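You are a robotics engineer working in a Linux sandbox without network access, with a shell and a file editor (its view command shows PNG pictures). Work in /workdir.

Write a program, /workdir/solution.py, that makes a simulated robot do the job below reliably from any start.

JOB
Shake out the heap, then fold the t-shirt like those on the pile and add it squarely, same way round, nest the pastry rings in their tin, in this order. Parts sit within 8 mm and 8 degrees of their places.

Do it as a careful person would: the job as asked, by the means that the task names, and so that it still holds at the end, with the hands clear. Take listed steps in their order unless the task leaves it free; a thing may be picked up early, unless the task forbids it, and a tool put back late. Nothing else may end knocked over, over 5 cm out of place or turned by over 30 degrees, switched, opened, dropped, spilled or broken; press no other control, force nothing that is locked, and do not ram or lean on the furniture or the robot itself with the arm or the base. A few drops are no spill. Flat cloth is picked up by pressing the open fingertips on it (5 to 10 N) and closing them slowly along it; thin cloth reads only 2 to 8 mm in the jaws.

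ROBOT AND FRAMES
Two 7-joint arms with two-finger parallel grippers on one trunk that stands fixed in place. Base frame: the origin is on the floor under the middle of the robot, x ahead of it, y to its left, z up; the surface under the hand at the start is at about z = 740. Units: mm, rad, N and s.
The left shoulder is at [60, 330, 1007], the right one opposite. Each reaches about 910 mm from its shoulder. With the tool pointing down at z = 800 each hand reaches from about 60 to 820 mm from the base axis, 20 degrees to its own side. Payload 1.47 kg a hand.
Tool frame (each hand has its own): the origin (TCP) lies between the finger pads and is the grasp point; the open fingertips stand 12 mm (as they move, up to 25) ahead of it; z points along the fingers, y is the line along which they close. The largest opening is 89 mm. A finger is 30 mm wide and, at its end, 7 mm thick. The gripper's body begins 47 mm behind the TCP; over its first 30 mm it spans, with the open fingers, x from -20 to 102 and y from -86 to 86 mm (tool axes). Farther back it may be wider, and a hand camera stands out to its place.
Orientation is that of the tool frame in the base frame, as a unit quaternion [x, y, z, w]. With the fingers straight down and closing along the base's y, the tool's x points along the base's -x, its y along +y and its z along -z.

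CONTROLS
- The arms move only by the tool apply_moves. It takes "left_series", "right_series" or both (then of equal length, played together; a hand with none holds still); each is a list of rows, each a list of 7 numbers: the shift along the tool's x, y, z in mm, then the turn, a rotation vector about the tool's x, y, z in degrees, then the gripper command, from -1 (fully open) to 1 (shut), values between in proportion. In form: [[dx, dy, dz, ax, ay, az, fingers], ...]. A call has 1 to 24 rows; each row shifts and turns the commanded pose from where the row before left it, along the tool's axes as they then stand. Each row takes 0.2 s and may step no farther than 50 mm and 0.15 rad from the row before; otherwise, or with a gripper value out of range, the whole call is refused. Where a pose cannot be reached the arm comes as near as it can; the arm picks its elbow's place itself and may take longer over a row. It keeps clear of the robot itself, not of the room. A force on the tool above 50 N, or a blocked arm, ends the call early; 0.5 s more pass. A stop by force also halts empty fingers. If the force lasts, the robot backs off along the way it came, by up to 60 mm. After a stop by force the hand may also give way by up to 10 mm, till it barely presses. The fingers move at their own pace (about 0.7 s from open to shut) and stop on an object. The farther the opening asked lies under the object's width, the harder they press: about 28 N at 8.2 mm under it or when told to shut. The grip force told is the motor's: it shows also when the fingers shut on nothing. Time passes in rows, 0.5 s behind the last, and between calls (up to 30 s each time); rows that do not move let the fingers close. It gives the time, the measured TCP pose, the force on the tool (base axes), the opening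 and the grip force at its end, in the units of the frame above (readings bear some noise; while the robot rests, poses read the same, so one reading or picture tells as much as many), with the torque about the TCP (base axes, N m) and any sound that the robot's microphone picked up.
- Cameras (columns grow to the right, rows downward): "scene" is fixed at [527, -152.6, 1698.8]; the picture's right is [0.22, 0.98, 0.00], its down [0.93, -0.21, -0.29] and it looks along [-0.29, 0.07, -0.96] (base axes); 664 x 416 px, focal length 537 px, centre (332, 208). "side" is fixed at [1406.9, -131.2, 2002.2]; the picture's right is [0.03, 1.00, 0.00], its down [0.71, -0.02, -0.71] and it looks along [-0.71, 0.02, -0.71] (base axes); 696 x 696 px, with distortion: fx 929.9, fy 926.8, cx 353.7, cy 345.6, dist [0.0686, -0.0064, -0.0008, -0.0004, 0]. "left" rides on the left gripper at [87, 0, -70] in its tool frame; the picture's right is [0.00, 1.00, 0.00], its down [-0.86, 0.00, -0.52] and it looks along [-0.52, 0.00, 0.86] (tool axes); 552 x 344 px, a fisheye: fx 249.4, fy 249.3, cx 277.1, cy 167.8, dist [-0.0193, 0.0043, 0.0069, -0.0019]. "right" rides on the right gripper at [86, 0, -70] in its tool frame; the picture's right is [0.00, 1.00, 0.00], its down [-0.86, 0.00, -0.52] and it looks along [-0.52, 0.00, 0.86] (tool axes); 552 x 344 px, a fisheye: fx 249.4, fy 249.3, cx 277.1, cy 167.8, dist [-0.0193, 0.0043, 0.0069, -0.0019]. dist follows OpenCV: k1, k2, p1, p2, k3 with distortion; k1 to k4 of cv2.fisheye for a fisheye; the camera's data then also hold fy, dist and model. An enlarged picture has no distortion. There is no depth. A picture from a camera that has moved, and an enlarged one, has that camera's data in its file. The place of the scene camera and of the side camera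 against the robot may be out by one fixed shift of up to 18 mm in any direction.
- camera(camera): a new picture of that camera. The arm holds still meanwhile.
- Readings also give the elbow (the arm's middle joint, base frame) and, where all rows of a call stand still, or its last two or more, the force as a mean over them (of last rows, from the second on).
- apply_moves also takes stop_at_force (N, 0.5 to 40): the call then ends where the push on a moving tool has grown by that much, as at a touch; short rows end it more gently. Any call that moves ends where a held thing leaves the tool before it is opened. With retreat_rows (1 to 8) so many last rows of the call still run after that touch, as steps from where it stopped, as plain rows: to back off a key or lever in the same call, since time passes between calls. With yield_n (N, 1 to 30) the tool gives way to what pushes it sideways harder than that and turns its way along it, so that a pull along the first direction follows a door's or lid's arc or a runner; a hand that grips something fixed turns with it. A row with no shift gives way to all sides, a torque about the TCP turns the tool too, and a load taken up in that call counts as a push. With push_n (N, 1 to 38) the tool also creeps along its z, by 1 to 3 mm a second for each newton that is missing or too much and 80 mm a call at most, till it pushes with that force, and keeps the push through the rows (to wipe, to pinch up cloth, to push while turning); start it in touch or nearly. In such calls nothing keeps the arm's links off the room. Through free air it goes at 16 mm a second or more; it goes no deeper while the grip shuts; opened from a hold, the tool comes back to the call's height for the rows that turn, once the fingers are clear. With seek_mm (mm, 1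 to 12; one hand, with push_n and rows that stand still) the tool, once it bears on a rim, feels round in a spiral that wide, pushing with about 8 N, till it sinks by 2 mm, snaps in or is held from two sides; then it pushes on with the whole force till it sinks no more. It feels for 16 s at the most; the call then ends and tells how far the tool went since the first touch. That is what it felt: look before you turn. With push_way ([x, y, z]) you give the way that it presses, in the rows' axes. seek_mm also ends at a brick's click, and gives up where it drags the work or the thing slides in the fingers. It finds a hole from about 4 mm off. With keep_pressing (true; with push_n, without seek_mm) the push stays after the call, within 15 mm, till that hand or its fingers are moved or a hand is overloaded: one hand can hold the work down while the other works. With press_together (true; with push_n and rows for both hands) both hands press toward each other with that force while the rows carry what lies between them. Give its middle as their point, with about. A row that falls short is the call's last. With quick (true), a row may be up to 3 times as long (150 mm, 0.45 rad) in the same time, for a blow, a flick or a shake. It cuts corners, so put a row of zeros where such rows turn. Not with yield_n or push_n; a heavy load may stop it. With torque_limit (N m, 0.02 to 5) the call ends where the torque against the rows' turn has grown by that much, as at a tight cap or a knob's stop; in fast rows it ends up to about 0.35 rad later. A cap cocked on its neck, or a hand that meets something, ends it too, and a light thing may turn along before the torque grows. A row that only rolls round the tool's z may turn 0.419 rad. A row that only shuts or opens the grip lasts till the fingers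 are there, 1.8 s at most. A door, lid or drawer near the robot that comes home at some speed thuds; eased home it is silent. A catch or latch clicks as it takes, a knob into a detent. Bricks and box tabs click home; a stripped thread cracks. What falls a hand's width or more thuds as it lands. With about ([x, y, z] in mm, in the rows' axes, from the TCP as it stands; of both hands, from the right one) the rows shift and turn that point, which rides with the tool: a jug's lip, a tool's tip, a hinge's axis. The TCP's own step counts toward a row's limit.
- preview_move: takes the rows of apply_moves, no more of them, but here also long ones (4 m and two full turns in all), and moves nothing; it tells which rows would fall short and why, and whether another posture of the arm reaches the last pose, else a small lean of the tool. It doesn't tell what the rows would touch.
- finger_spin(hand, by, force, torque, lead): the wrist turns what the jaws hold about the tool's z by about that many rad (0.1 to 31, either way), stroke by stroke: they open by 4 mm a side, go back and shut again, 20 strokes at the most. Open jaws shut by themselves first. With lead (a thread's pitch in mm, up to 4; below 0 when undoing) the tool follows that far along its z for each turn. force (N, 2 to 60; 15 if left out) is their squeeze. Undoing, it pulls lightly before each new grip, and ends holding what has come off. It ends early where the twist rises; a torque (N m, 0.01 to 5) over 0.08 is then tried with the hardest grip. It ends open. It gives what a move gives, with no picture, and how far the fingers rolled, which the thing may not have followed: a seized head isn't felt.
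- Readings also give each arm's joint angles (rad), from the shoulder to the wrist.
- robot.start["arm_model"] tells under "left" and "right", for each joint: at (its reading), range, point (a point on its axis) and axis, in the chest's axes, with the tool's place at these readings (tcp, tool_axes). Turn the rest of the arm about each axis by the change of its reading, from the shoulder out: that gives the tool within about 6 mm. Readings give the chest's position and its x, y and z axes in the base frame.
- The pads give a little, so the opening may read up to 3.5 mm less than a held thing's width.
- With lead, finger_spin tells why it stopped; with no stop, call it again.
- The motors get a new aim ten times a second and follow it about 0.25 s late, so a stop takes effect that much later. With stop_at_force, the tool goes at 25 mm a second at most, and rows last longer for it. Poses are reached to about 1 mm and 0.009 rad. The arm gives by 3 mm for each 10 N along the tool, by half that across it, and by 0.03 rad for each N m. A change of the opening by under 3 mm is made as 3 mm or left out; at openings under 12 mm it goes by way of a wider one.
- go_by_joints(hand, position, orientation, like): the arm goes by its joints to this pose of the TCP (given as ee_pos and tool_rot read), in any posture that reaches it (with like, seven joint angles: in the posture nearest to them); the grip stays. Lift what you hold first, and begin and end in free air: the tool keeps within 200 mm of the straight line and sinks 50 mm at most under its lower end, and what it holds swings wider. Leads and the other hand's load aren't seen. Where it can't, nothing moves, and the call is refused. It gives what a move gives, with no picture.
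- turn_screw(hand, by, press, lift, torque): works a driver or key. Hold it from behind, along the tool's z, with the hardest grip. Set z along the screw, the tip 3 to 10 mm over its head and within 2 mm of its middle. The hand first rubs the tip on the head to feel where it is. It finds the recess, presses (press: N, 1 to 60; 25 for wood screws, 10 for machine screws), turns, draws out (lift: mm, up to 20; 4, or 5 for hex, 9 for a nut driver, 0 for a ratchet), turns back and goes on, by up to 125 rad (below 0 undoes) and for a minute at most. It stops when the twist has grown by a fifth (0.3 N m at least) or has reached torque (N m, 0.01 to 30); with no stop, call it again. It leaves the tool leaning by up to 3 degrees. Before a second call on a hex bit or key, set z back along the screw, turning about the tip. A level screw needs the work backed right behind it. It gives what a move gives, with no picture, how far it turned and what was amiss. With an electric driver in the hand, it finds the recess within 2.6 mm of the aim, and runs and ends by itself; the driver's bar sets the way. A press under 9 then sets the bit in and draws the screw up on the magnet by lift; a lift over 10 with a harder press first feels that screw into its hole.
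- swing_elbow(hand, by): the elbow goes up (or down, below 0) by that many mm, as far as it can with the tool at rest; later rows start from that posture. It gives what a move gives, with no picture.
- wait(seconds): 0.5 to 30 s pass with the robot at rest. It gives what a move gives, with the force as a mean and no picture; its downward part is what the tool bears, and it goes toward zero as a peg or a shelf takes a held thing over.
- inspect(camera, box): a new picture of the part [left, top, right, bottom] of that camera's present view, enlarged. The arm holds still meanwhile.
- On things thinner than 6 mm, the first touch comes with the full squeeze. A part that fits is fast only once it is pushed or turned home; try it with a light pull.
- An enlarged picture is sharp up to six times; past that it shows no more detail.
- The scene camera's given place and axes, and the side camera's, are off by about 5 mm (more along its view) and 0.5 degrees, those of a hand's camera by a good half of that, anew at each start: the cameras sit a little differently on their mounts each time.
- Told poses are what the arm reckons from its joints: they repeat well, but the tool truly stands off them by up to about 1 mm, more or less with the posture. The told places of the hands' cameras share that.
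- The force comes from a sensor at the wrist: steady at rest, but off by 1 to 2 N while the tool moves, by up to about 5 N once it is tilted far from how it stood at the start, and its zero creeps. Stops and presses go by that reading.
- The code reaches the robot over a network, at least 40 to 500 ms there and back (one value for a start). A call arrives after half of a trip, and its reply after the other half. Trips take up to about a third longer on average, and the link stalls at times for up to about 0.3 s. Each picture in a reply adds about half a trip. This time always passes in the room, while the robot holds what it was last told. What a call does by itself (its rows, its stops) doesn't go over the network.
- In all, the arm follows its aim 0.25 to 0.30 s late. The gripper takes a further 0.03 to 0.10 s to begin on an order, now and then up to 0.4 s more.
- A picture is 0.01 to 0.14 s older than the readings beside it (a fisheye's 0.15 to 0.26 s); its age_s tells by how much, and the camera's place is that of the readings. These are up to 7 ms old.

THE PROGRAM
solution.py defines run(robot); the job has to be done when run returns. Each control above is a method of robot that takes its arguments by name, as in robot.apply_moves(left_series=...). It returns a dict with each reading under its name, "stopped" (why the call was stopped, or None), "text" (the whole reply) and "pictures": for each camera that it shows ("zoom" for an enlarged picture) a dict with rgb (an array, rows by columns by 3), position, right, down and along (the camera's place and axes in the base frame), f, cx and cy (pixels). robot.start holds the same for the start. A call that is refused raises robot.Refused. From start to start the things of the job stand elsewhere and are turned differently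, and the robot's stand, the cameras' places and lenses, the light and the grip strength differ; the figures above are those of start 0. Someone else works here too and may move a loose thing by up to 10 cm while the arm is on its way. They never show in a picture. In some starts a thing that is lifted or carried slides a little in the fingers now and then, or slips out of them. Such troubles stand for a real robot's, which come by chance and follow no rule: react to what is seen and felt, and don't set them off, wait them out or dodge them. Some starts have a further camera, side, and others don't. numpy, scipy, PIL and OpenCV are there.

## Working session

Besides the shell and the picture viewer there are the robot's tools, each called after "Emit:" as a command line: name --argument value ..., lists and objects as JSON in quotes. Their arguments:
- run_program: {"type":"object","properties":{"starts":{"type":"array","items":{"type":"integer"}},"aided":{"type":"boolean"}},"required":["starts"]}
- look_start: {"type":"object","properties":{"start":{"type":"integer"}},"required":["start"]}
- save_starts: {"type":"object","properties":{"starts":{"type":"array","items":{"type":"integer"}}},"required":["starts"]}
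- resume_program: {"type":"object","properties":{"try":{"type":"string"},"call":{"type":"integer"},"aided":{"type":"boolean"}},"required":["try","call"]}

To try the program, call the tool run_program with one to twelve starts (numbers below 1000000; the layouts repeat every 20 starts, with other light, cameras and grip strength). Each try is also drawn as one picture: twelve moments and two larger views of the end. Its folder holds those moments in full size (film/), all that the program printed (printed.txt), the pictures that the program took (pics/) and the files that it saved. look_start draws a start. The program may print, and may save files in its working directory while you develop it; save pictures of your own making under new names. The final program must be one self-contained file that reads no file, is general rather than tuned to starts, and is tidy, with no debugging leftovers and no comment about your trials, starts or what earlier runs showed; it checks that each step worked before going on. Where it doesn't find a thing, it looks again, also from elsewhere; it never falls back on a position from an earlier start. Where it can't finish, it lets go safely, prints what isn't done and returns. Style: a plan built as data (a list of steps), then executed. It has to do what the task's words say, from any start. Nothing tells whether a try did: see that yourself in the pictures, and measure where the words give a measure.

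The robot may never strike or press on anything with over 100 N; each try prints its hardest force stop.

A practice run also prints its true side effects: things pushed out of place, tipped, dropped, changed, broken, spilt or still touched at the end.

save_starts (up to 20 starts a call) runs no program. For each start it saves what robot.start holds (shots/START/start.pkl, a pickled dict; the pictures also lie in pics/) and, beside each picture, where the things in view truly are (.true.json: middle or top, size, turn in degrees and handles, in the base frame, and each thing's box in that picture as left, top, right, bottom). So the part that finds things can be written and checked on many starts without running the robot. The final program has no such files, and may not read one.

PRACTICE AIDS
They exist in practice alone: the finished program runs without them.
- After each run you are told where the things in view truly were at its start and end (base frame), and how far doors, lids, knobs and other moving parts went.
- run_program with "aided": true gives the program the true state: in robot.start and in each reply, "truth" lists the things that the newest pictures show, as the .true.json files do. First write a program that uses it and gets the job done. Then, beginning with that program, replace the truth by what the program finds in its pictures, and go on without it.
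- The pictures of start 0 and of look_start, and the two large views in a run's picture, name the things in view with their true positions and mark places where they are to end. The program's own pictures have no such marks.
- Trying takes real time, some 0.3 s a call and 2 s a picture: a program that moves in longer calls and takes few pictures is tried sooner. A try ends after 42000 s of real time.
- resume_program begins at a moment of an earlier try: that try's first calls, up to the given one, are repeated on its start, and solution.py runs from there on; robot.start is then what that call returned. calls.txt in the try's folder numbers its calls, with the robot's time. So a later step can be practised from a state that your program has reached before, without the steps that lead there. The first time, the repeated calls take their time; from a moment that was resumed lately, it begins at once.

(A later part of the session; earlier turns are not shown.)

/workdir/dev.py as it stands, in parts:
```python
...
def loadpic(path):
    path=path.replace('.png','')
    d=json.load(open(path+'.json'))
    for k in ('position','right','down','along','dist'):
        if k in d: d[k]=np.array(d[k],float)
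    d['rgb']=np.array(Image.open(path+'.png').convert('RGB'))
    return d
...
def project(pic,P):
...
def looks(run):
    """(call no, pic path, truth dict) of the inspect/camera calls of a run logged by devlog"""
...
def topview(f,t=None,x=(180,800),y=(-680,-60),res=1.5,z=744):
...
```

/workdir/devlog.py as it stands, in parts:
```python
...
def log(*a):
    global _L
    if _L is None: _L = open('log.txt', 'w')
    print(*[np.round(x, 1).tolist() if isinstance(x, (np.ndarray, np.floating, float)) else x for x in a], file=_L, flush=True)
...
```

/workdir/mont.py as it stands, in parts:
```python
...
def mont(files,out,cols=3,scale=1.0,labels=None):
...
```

View /workdir/viz/b.png

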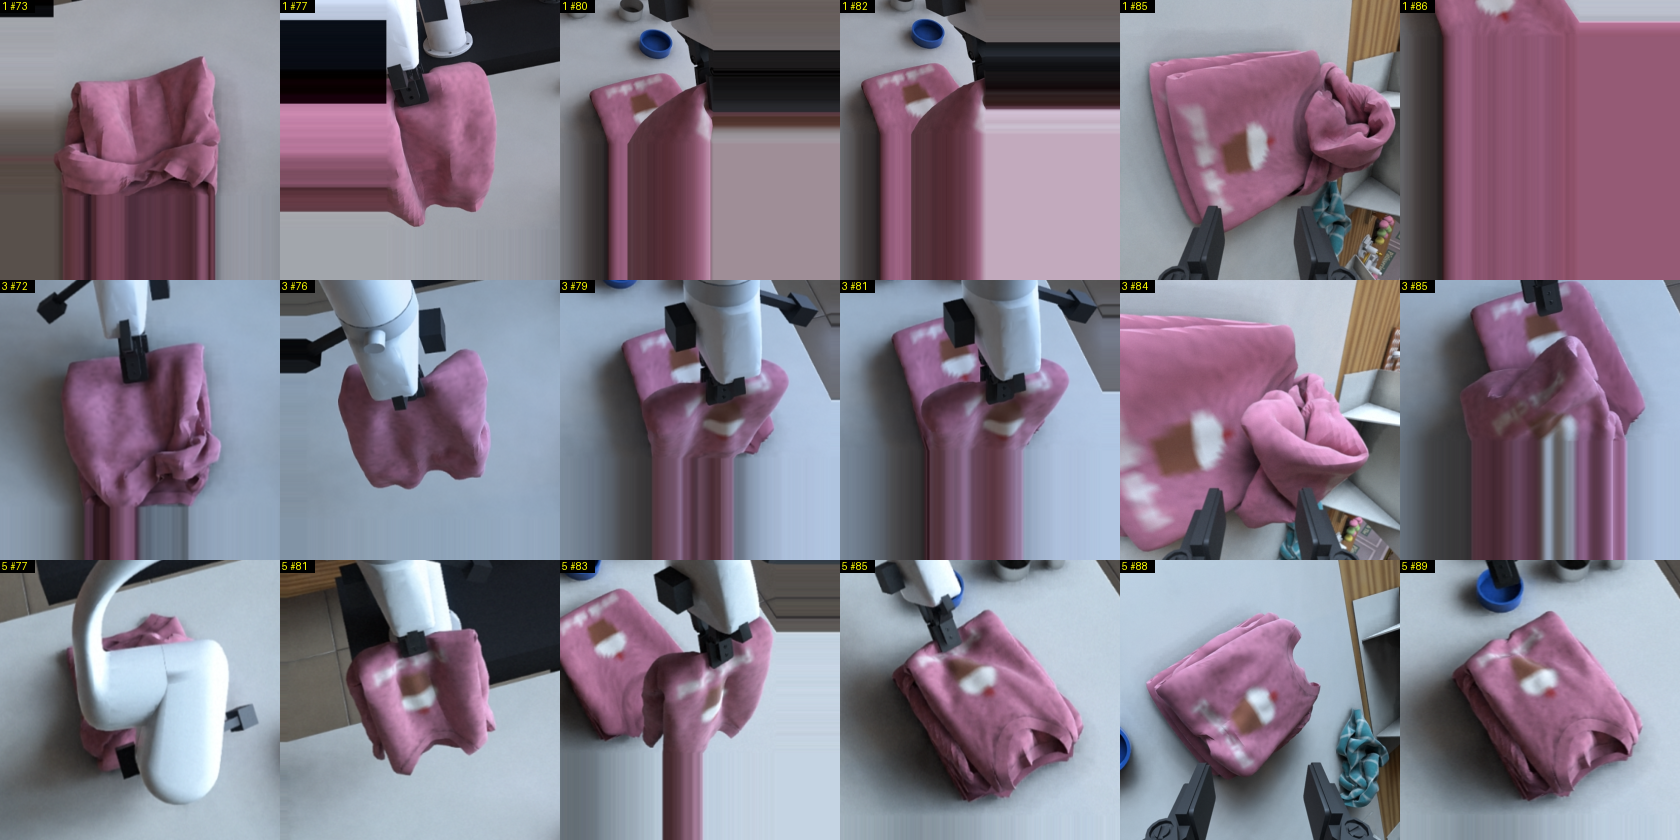

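```bash
cd /workdir
grep -E "^ +right" runs/007_start1/log.txt | awk '{gsub(/[\[\],]/,""); printf "%d:(%d %d %d) %s %s %s %s | ", NR,$3,$4,$5,$13,$14,$15,$17}' | fold -w 200; echo; grep -A9 "^tip" runs/007_start4/log.txt | head -12 | cut -c1-200; grep -B1 -A14 "^hem left" runs/007_start6/log.txt | cut -c1-200 | grep -v truth;  grep -A3 -E "#4[0-4] " runs/007_start6/log.txt | tail -8 | cut -c1-200; python - <<'E'
import re
for s in range(7):
    L=open(f'/workdir/runs/007_start{s}/log.txt').read()
    m=[(int(a),float(b)) for a,b in re.findall(r'#\d+ \w+ (\d+)s t=([\d.]+)',L)]
    print(s,sum(a for a,b in m),m[-1][1], re.findall(r'stretch.*',L)[-1], re.findall(r'#\d+ .*STOP.{60}',L)[-1:] if s==6 else '')
E
```

```text
1:(415 -369 1203) -0.1 -0.6 -0.0 0.0 | 2:(416 -370 1201) -0.1 -0.6 -0.0 0.0 | 3:(494 -330 830) -0.1 0.1 0.1 -0.0 | 4:(329 -170 1079) 0.1 -0.6 0.3 0.2 | 5:(481 -519 777) -0.3 0.3 -0.1 0.1 | 6:(414 -368
 1198) -0.2 -0.6 0.0 0.1 | 7:(331 -519 1100) -0.3 -0.8 -0.3 -0.0 | 8:(436 -391 1202) -0.2 -0.6 -0.0 0.1 | 9:(572 -311 772) 0.0 0.4 -0.0 0.0 | 10:(575 -312 768) 0.0 0.5 -0.0 0.0 | 11:(449 -562 1176) -0
.3 -0.0 -0.3 -0.0 | 12:(449 -608 1175) -0.3 0.1 -0.3 0.0 | 13:(610 -599 1120) -0.3 0.5 -0.3 0.1 | 14:(235 -566 770) -0.4 -0.1 -0.5 -0.2 | 15:(416 -372 1202) -0.2 -0.6 0.0 0.1 | 16:(493 -502 773) -0.2 
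0.3 -0.2 0.1 | 17:(491 -507 766) -0.2 0.3 -0.2 0.1 | 18:(451 -567 1176) -0.3 0.0 -0.3 0.0 | 19:(451 -603 1176) -0.3 0.1 -0.3 0.0 | 20:(649 -590 1121) -0.3 0.5 -0.3 0.1 | 21:(232 -554 773) -0.4 -0.2 -0
.5 -0.3 | 22:(415 -371 1203) -0.2 -0.6 0.0 0.1 | 23:(497 -523 771) -0.5 0.4 0.1 -0.1 | 24:(500 -524 767) -0.5 0.4 0.1 -0.0 | 25:(449 -500 1216) -0.5 -0.1 0.1 0.0 | 26:(450 -519 1218) -0.5 -0.0 0.0 0.0
 | 27:(719 -514 1169) -0.3 0.5 0.1 -0.0 | 28:(249 -515 770) -0.6 -0.2 -0.2 -0.1 | 29:(418 -370 1201) -0.1 -0.6 -0.0 0.0 | 30:(518 -147 772) 0.1 0.4 0.3 -0.2 | 31:(522 -147 766) 0.1 0.4 0.3 -0.2 | 32:(
518 -386 773) -0.3 0.3 0.1 -0.1 | 33:(416 -369 1200) -0.3 -0.6 0.1 0.1 | 34:(300 -226 774) -0.1 -0.3 0.6 0.4 | 35:(304 -227 768) -0.1 -0.2 0.6 0.4 | 36:(300 -334 776) -0.3 -0.4 0.4 0.3 | 37:(415 -368 
1203) -0.4 -0.6 0.1 0.2 | 38:(524 -570 772) -0.4 0.5 -0.0 0.0 | 39:(528 -570 766) -0.4 0.5 -0.0 0.0 | 40:(524 -329 775) -0.1 0.3 0.1 -0.1 | 41:(414 -370 1202) -0.1 -0.6 -0.0 0.1 | 42:(267 -453 773) -0
.3 -0.3 -0.3 -0.2 | 43:(271 -454 768) -0.3 -0.3 -0.3 -0.2 | 44:(268 -419 775) -0.3 -0.4 -0.2 -0.2 | 45:(415 -370 1202) -0.1 -0.6 -0.0 0.0 | 46:(258 -358 777) 0.6 -1.0 -1.2 -1.2 | 47:(259 -360 768) 0.6
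 -0.9 -1.2 -1.2 | 48:(577 -355 782) 2.1 -0.8 -2.1 -0.9 | 49:(496 -358 1061) 1.3 -1.0 -0.9 -0.9 | 50:(450 -360 784) 1.5 -0.5 -1.8 -1.0 | 51:(457 -361 770) 1.7 -0.5 -1.9 -1.1 | 52:(587 -360 1055) 2.0 -0
.5 -1.7 -0.5 | 53:(660 -181 1056) 2.7 -1.0 -1.6 -1.1 | 54:(782 -76 1043) 3.1 -1.2 -1.6 -1.6 | 55:(787 -72 1039) 3.1 -1.2 -1.6 -1.6 | 56:(564 -37 850) 2.6 -1.1 -1.7 -2.0 | 57:(560 -39 886) 2.5 -1.1 -1.
6 -1.9 | 
tip [500.0, -316.0] dist 205.0 truth (3, np.float64(17.26267650163207))
pinch left [508.2, -349.0] spin 14.0 lean 35.0 W 52
#12 apply_moves 13s t=30.7 {'quick': True} 
     left 7 [490.7, -342.2, 839.7] F [-0.8, -1.5, -1.5] open 51.5 q [1.1, 1.4, 0.3, 0.4, -1.0, 1.2, 1.6]
     text: time: 30.7 | left_ee_pos: [490.7, -342.2, 839.7] | left_tool_rot: [0.935, 0.107, 0.334, 0.05] | left_wrist_force: [-0.8, -1.5, -1.5] | left_moment: [0.18, -0.23, 0.15] | left_opening: 51.5 
#13 apply_moves 4s t=31.8 {'push_n': 9} 
     left 14 [492.0, -343.3, 834.3] F [-0.2, -1.5, -1.3] open 51.5 q [1.1, 1.4, 0.3, 0.4, -1.0, 1.2, 1.7]
     text: time: 31.8 | left_ee_pos: [492.0, -343.3, 834.3] | left_tool_rot: [0.933, 0.107, 0.339, 0.052] | left_wrist_force: [-0.2, -1.5, -1.3] | left_moment: [0.17, -0.14, 0.15] | left_opening: 51.5
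pinched {'left': 51.5}
#14 apply_moves 22s t=36.6 {'quick': True} 
--
tip [496.0, -576.0] dist 487.0 truth (1, np.float64(159.07859692617356))
hem left 0 [544.0, -204.0] [546.0, -206.0]
hem right 1 [527.0, -529.0] [526.0, -524.0]
pinch left [516.9, -225.5] spin -93.0 lean 3.6 W 40
pinch right [499.1, -501.6] spin -93.0 lean 0.0 W 40
#39 apply_moves 15s t=84.8 {'quick': True} 
     left 7 [517.2, -222.4, 772.4] F [-0.1, 0.1, -0.3] open 39.7 q [0.8, 1.1, 0.1, 0.9, -0.1, 1.1, -0.7]
     right 7 [500.3, -501.5, 773.0] F [-0.4, -0.1, 0.4] open 40.3 q [-0.5, 0.3, 0.1, 2.2, -0.1, 0.6, 1.3]
#40 apply_moves 247s t=93.5 {'push_n': 9} 
     left 12 [519.1, -227.5, 768.0] F [0.3, -0.8, 9.0] open 7.1 q [0.8, 1.1, 0.1, 0.9, -0.1, 1.1, -0.7]
     right 12 [501.5, -502.4, 767.5] F [1.1, 0.4, 7.5] open 7.1 q [-0.5, 0.4, 0.1, 2.2, -0.1, 0.6, 1.3]
pinched {'left': 7.1, 'right': 7.1}
#41 apply_moves 61s t=96.4 {'quick': True} 
     left 7 [454.0, -234.9, 1208.8] F [0.0, -1.2, -0.4] open 3.6 q [0.9, 0.5, 0.2, 0.9, -0.1, 1.3, -0.6]
     right 7 [452.5, -497.6, 1214.5] F [-0.2, 0.0, -0.1] open 6.1 q [-0.5, -0.0, 0.1, 1.4, -0.0, 1.8, 1.2]
#42 apply_moves 47s t=99.0 {'stop_at_force': 4} STOP stopped in row 7 (right hand): the held thing left the tool; the commanded pose is now the measured one
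--
#43 apply_moves 72s t=102.7 {'quick': True} 
     left 11 [218.9, -197.1, 1172.2] F [-0.1, 0.0, -0.8] open 3.1 q [1.1, 0.4, 0.3, 1.0, -0.1, 1.8, -0.2]
     right 11 [219.3, -525.9, 1169.9] F [-0.2, -0.1, 0.2] open 0.0 q [-0.6, -0.7, -0.2, 2.0, -0.1, 1.8, 0.8]
#44 camera 4s t=102.7 {'camera': 'side'} 
     truth {"centre": [218, -218, 896], "corners": [[174, -272, 883], [271, -283, 760], [253, -169, 741], [138, -167, 838]], "top_z": 1161, "own_corners": [[226, -175, 1136], [240, -277, 888], [261, -
#45 apply_moves 88s t=107.0 {} 
     left 13 [674.7, -195.0, 780.0] F [0.0, -0.4, 0.2] open 3.1 q [0.6, 1.3, 0.2, 0.7, -0.2, 0.8, -0.8]
0 6130 193.5 stretch 269.7 -> 339.1 open 0.0 6.1 
1 7029 228.4 stretch 270.3 -> 308.6 open 3.2 3.6 
2 4955 185.8 stretch 269.0 -> 304.7 open 3.5 3.5 
3 6741 227.1 stretch 268.7 -> 319.6 open 3.2 3.9 
4 1522 68.3 stretch 417.7 -> 510.5 open 0.0 4.8 
5 6733 221.8 stretch 262.5 -> 302.0 open 3.2 3.6 
6 4770 169.4 stretch 262.8 -> 335.1 open 3.6 0.0 ["#60 apply_moves 4s t=146.1 {'stop_at_force': 3} STOP stopped in row 4 (right hand): the force on the tool change"]
```

```bash
cd /workdir && python -c "
from dev import *; from mont import mont
ims=[];lab=[]
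for s,ks in ((1,(47,72)),(3,(37,)),(5,(47,))):
    for k,f,t in looks(f'007_start{s}'):
        if k in ks: ims.append(topview(f,None,x=(210,740),y=(-640,-110),res=.8)); lab.append(f'{s} #{k}'); print(s,k,t)
mont(ims,'viz/b.png',2,1,lab)
"
```

```text
1 47 {'centre': [423, -360, 744], 'corners': [[234, -518, 752], [531, -596, 742], [522, -122, 754], [246, -199, 756]], 'top_z': 765, 'own_corners': [[267, -518, 752], [269, -200, 758], [521, -133, 749], [525, -586, 745]], 'lies_open': 0.88, 'neck': [619, -358, 742]}
1 72 {'centre': [512, -360, 758], 'corners': [[605, -442, 746], [618, -295, 744], [442, -270, 762], [442, -432, 772]], 'top_z': 814, 'own_corners': [[542, -437, 752], [537, -322, 750], [497, -393, 754], [515, -346, 755]], 'lies_open': 0.23, 'neck': [619, -364, 742]}
3 37 {'centre': [430, -357, 744], 'corners': [[523, -597, 745], [549, -131, 747], [249, -187, 752], [237, -487, 748]], 'top_z': 763, 'own_corners': [[261, -485, 760], [272, -183, 756], [549, -131, 747], [519, -588, 749]], 'lies_open': 0.89, 'neck': [630, -372, 743]}
5 47 {'centre': [502, -365, 745], 'corners': [[357, -539, 747], [708, -503, 741], [696, -196, 750], [348, -198, 748]], 'top_z': 769, 'own_corners': [[696, -199, 741], [708, -503, 741], [433, -521, 741], [418, -208, 746]], 'lies_open': 0.89, 'neck': [305, -369, 743]}
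```

View /workdir/viz/b.png

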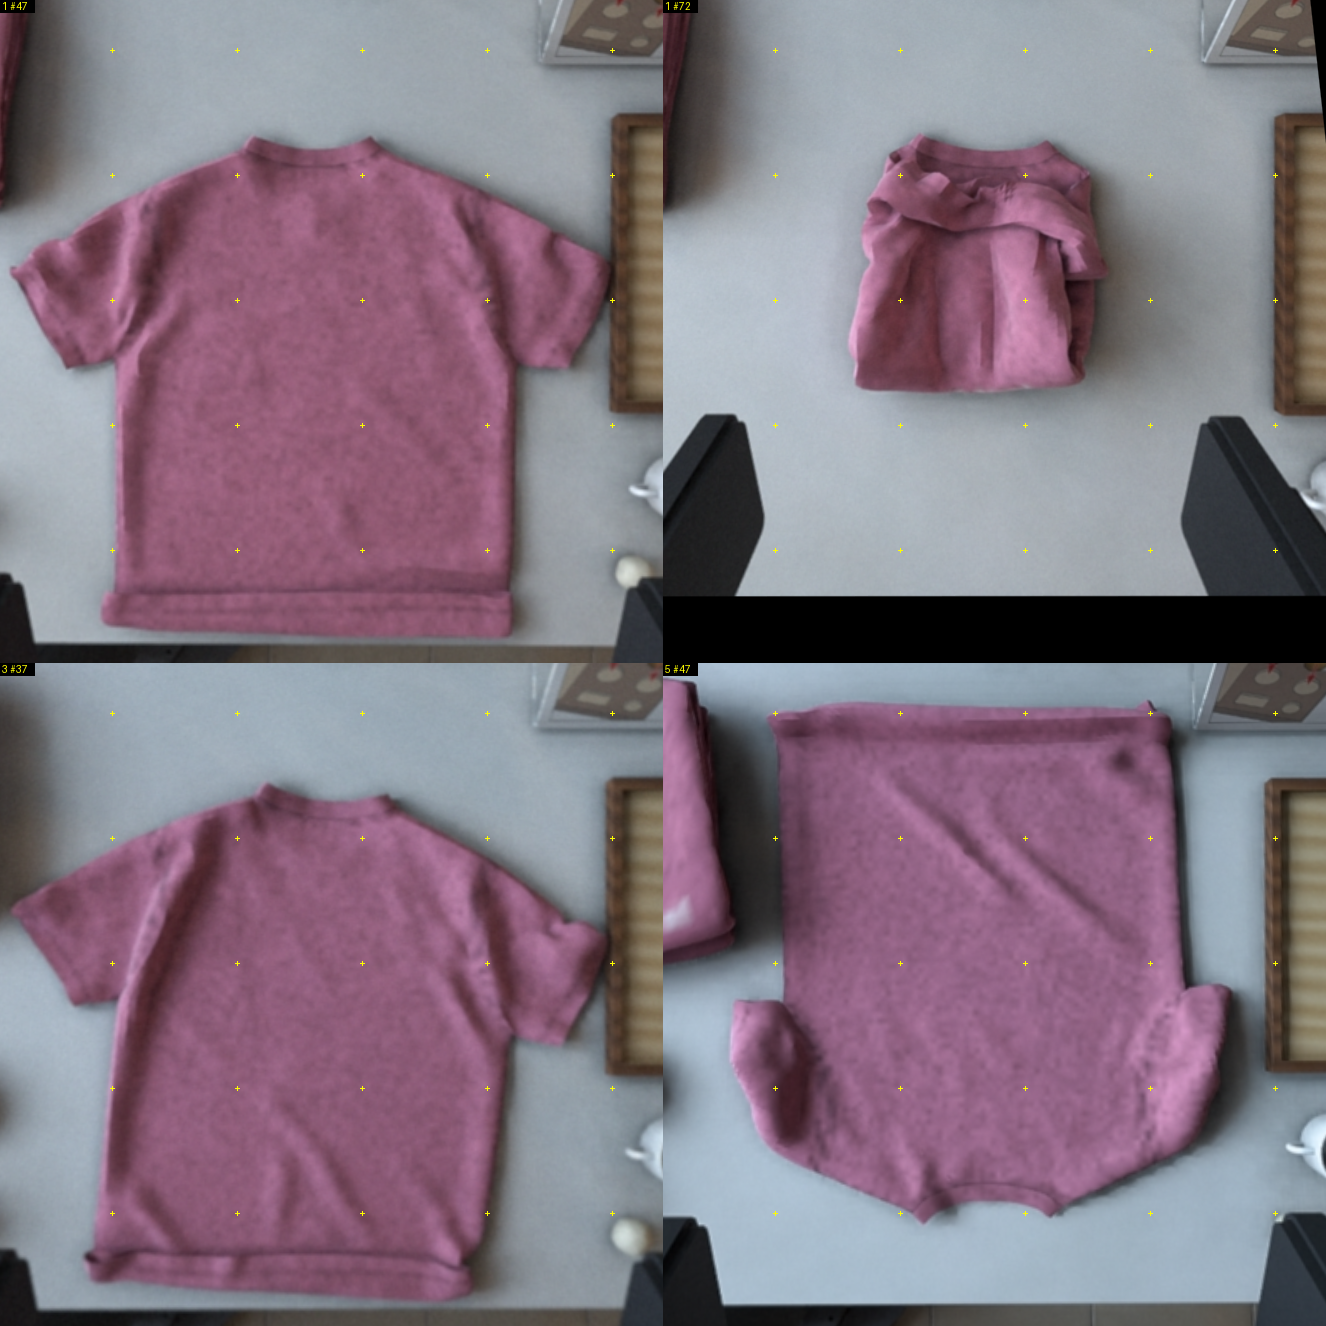

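```bash
cd /workdir
python -c "
from dev import *; from mont import mont
Z=looks('007_start5')
for k,f,t in Z[-12:]: print(k,t['top_z'],t['corners'])
p=loadpic(Z[-1][1]); c=project(p,np.array([605,-72,790.])); im=cv2.resize(cv2.getRectSubPix(p['rgb'],(200,200),(float(c[0]),float(c[1]))),(600,600),interpolation=cv2.INTER_CUBIC)
mont([Z[-2][1],im],'viz/b.png',2,1)
"; ls runs/007_start5/film
```

```text
57 783 [[311, -450, 748], [706, -413, 754], [701, -213, 751], [355, -199, 748]]
62 782 [[308, -438, 755], [706, -409, 754], [678, -228, 742], [307, -288, 743]]
67 783 [[310, -439, 756], [708, -402, 753], [707, -265, 753], [307, -288, 743]]
72 801 [[296, -421, 742], [509, -436, 759], [506, -271, 755], [309, -291, 744]]
73 801 [[296, -421, 742], [509, -436, 759], [506, -271, 755], [309, -291, 744]]
77 803 [[300, -440, 748], [497, -434, 750], [489, -277, 770], [295, -293, 744]]
78 803 [[300, -440, 748], [497, -434, 750], [489, -277, 770], [295, -293, 744]]
81 1056 [[381, -445, 854], [407, -299, 905], [328, -286, 856], [306, -405, 864]]
83 1037 [[734, -119, 974], [815, -77, 829], [772, 36, 893], [700, 17, 833]]
85 825 [[538, -161, 814], [727, -112, 790], [677, 27, 788], [491, -23, 799]]
88 825 [[540, -161, 815], [728, -113, 788], [679, 26, 787], [492, -18, 796]]
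89 825 [[540, -161, 815], [728, -113, 788], [679, 26, 787], [492, -18, 796]]
00_0s.png
01_16s.png
02_30s.png
03_60s.png
04_72s.png
05_87s.png
06_106s.png
07_124s.png
08_141s.png
09_174s.png
10_200s.png
11_222s.png
```

View /workdir/viz/b.png

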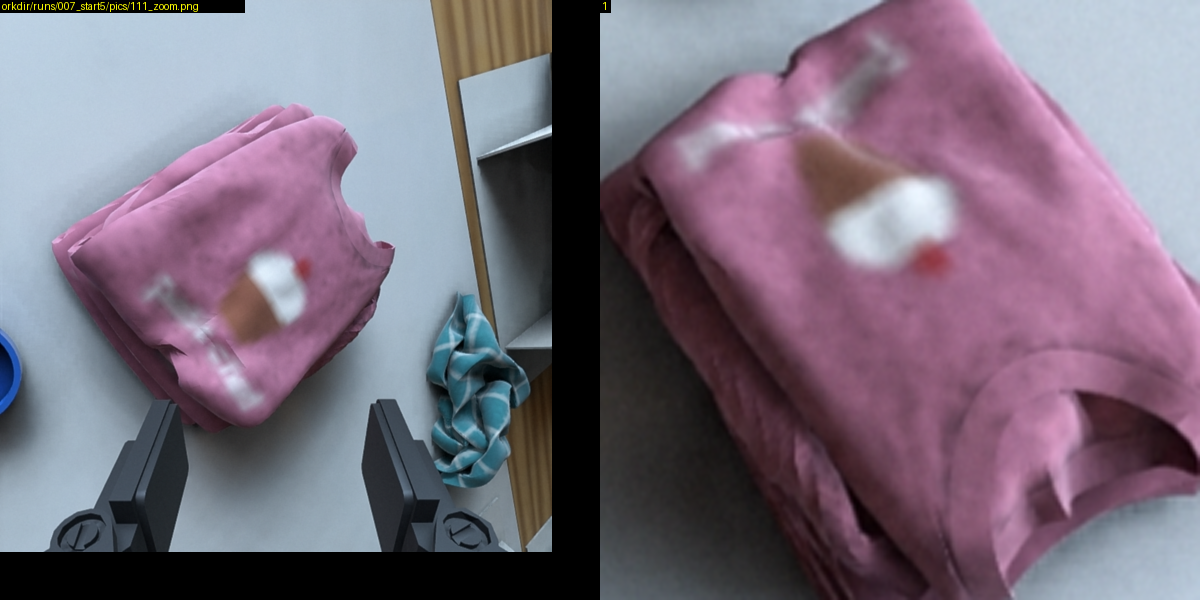

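```bash
cd /workdir; ls; cat core.py
```

```text
__pycache__
core.py
dev.py
devlog.py
exp004.py
exp007.py
fake.py
kin.py
lib.py
mont.py
pics
runs
shots
solution.py
start0
viz
import cv2
import numpy as np
from scipy import ndimage
from scipy.spatial.transform import Rotation

HANDS = ('left', 'right')
SHOULDER = {'left': np.array([60., 330., 1007.]), 'right': np.array([60., -330., 1007.])}
MIRROR = {'left': 1, 'right': -1}
CAMERA_ON_TOOL = np.array([86.5, 0., -70.])
FULL_GAP = 88.7
TABLE = 740.
TIP = 24.
UP = np.array([0., 0., 1.])
POINTING_DOWN = Rotation.from_euler('x', 180, degrees=True)


def unit(degrees):
    return np.array([np.cos(np.radians(degrees)), np.sin(np.radians(degrees))])


def bearing(v):
    return float(np.degrees(np.arctan2(v[1], v[0])))


def length(v):
    return float(np.linalg.norm(v))


def wrap(angle, around=0., period=360.):
    """The angle plus as many periods as bring it nearest to `around`."""
    return around + (angle - around + period / 2) % period - period / 2


def at(xy, z):
    return np.array([xy[0], xy[1], z], float)


def outward(hand, xy):
    return bearing(np.asarray(xy)[:2] - SHOULDER[hand][:2])


def tool_frame(spin, lean):
    """Fingers down, camera toward the bearing `spin`, then the fingers tipped toward `lean` (degrees)."""
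    tip = Rotation.from_rotvec([lean[1], -lean[0], 0.], degrees=True)
    return tip * Rotation.from_euler('z', spin, degrees=True) * POINTING_DOWN


def least_lean(hand, place):
    """How far the tool has to lean outward for the wrist to stay within the arm's length."""
    d = place - SHOULDER[hand]
    leans = np.arange(0., 95., .5)
    s, c = np.sin(np.radians(leans)), np.cos(np.radians(leans))
    wrist = np.hypot(np.hypot(d[0], d[1]) - 76 * c - 269 * s, d[2] + 269 * c - 76 * s)
    return float(leans[np.argmin(np.maximum(wrist, 634.))])


def to(place=None, spin=None, lean=None, gap=None):
    """A goal for one hand; what is left out stays as it is."""
    nan = float('nan')
    return np.r_[[nan] * 3 if place is None else place, nan if spin is None else spin,
                 [nan] * 2 if lean is None else lean, nan if gap is None else gap].astype(float)


class Arms:
    """Moves both hands along paths given in the base frame. A pose is x, y, z, spin, lean (2), gap."""

    def __init__(self, robot):
        self.robot = robot
        self.read = dict(robot.start)
        self.pose = {}
        for hand in HANDS:
            frame = self.frame(hand)
            way = frame.apply(UP)
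            lean = np.degrees(np.arccos(np.clip(-way[2], -1, 1))) * unit(bearing(way))
            spin = bearing((tool_frame(0., lean) * POINTING_DOWN).inv().apply(frame.apply([1., 0., 0.])))
            wrist = outward(hand, self.place(hand)) + MIRROR[hand] * np.degrees(self.read[hand + '_joint angles'][6])
            gap = self.opening(hand) if self.read[hand + '_grasp_force'] < 5 else 0.
            self.pose[hand] = to(self.place(hand), wrap(spin, wrist), lean, gap)

    def call(self, name, **arguments):
        reply = getattr(self.robot, name)(**arguments)
        self.read.update(reply)
        return reply

    def place(self, hand):
        return np.array(self.read[hand + '_ee_pos'], float)

    def frame(self, hand):
        return Rotation.from_quat(self.read[hand + '_tool_rot'])

    def opening(self, hand):
        return self.read[hand + '_opening']

    @staticmethod
    def reachable_frame(hand, pose):
        out = unit(outward(hand, pose))
        need = least_lean(hand, pose[:3])
        more = max(0., need - pose[4:6] @ out) if need else 0.
        return tool_frame(pose[3], pose[4:6] + more * out)

    def spread(self, poses, leg, step, turn):
        """The poses, one per row, that lead from `poses` through a leg at the given pace."""
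        goals = {h: np.where(np.isnan(leg.get(h, to())), p, leg.get(h, to())) for h, p in poses.items()}
        share = np.linspace(0, 1, 25)
        cost = np.full(len(share) - 1, 1e-9)
        for h in poses:
            line = poses[h] + share[:, None] * (goals[h] - poses[h])
            frames = Rotation.concatenate([self.reachable_frame(h, p) for p in line])
            cost = np.maximum.reduce([cost, np.linalg.norm(np.diff(line[:, :3], axis=0), axis=1) / step,
                                      (frames[:-1].inv() * frames[1:]).magnitude() / turn])
        rows = max(leg.get('rows', 1), int(np.ceil(cost.sum() - 1e-3)))
        stops = np.interp(np.arange(1, rows + 1) / rows, np.r_[0, np.cumsum(cost)] / cost.sum(), share)
        return [{h: poses[h] + s * (goals[h] - poses[h]) for h in poses} for s in stops]

    def move(self, *legs, step=48., **options):
        """Plays legs ({hand: goal}, with 'rows' to slow one down). Tells whether all of them ran."""
        quick = step > 50 or any(leg.get('step', 0) > 50 for leg in legs)
        most_step, most_turn = (149., .448) if quick else (49.8, .149)
        track = [{h: self.pose[h] for h in HANDS if any(h in leg for leg in legs)}]
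        for leg in legs:
            pace = leg.get('step', step)
            track += self.spread(track[-1], leg, pace, min(.4, max(.135, pace / 300)) if quick else .135)
        if quick:
            options['quick'] = True
        for first in range(1, len(track), 24):
            part = track[first:first + 24]
            series = {}
            for h in part[0]:
                place, frame, rows = self.place(h), self.frame(h), []
                for pose in (poses[h] for poses in part):
                    shift = frame.inv().apply(pose[:3] - place)
                    twist = (frame.inv() * self.reachable_frame(h, pose)).as_rotvec()
                    shift *= most_step / max(most_step, length(shift))
                    twist *= most_turn / max(most_turn, length(twist))
                    rows.append([*shift, *np.degrees(twist), np.clip(1 - 2 * pose[6] / FULL_GAP, -1, 1)])
                    place, frame = place + frame.apply(shift), frame * Rotation.from_rotvec(twist)
                series[h + '_series'] = np.round(rows, 5).tolist()
            stopped = self.call('apply_moves', **series, **options)['stopped']
            for h in part[0]:
                if stopped:
                    poses = [poses[h] for poses in track[first - 1:first + 24]]
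                    self.pose[h] = min(poses[::-1], key=lambda p: length(p[:3] - self.place(h))).copy()
                else:
                    self.pose[h] = part[-1][h].copy()
                if stopped or 'push_n' in options:
                    self.pose[h][:3] = self.place(h)
            if stopped:
                return False
        return True

    def take_posture(self, hand, goal):
        """Goes to a pose with the elbow up and the wrist unwound."""
        out = outward(hand, goal)
        like = np.radians([-MIRROR[hand] * out, -25, 0, 110, 0, 70, MIRROR[hand] * (goal[3] - out)])
        self.call('go_by_joints', hand=hand, position=goal[:3].tolist(), like=like.tolist(),
                  orientation=self.reachable_frame(hand, goal).as_quat().tolist())
        self.pose[hand][:6] = goal[:6]


def viewpoint(xy, height, spin):
    """The goal that puts the hand's camera straight over xy, with the fingers out of its view."""
    lean = 22. * unit(spin)
    return to(at(xy, TABLE + height) - tool_frame(spin, lean).apply(CAMERA_ON_TOOL), spin, lean, FULL_GAP)


def project(picture, points):
    """Pixels of base-frame points in an enlarged (undistorted) picture."""
    d = np.asarray(points, float) - picture['position']
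    depth = np.maximum(d @ np.asarray(picture['along']), 1.)
    return np.stack([picture['f'] * (d @ np.asarray(picture['right'])) / depth + picture['cx'],
                     picture['f'] * (d @ np.asarray(picture['down'])) / depth + picture['cy']], -1)


def unproject(picture, pixels, z):
    """Where the rays through pixels meet the level plane at height z."""
    pixels = np.asarray(pixels, float)
    ray = (np.asarray(picture['along']) + (pixels[..., :1] - picture['cx']) / picture['f'] * picture['right']
           + (pixels[..., 1:] - picture['cy']) / picture['f'] * picture['down'])
    origin = np.asarray(picture['position'], float)
    return origin[:2] + ray[..., :2] * (z - origin[2]) / ray[..., 2:]


class Plan:
    """A picture redrawn as seen from straight above, on the plane at height z."""
    CELL = 2.
    ORIGIN = np.array([150., -760.])
    SHAPE = (380, 500)

    def __init__(self, picture, z):
        cells = np.stack(np.indices(self.SHAPE), -1)
        self.xy = self.ORIGIN + self.CELL * cells
        pixels = project(picture, np.dstack([self.xy, np.full(self.SHAPE, z)])).astype(np.float32)
        smooth = cv2.GaussianBlur(picture['rgb'].astype(np.float32), (0, 0), 1.)
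        self.rgb = cv2.remap(smooth, pixels[..., 0], pixels[..., 1], cv2.INTER_LINEAR) + 8
        red, green, blue = np.moveaxis(self.rgb, -1, 0)
        self.pink = ndimage.binary_opening((red + blue > 2.37 * green) & (red > blue) & (blue > .95 * green))

    def patches(self, mask):
        """The filled patches of a mask that are large enough to be cloth, the largest first."""
        labels, count = ndimage.label(ndimage.binary_fill_holes(ndimage.binary_closing(mask, iterations=2)))
        found = [labels == k for k in range(1, count + 1)]
        return sorted((m for m in found if m.sum() * self.CELL ** 2 > 6000), key=np.sum, reverse=True)
```

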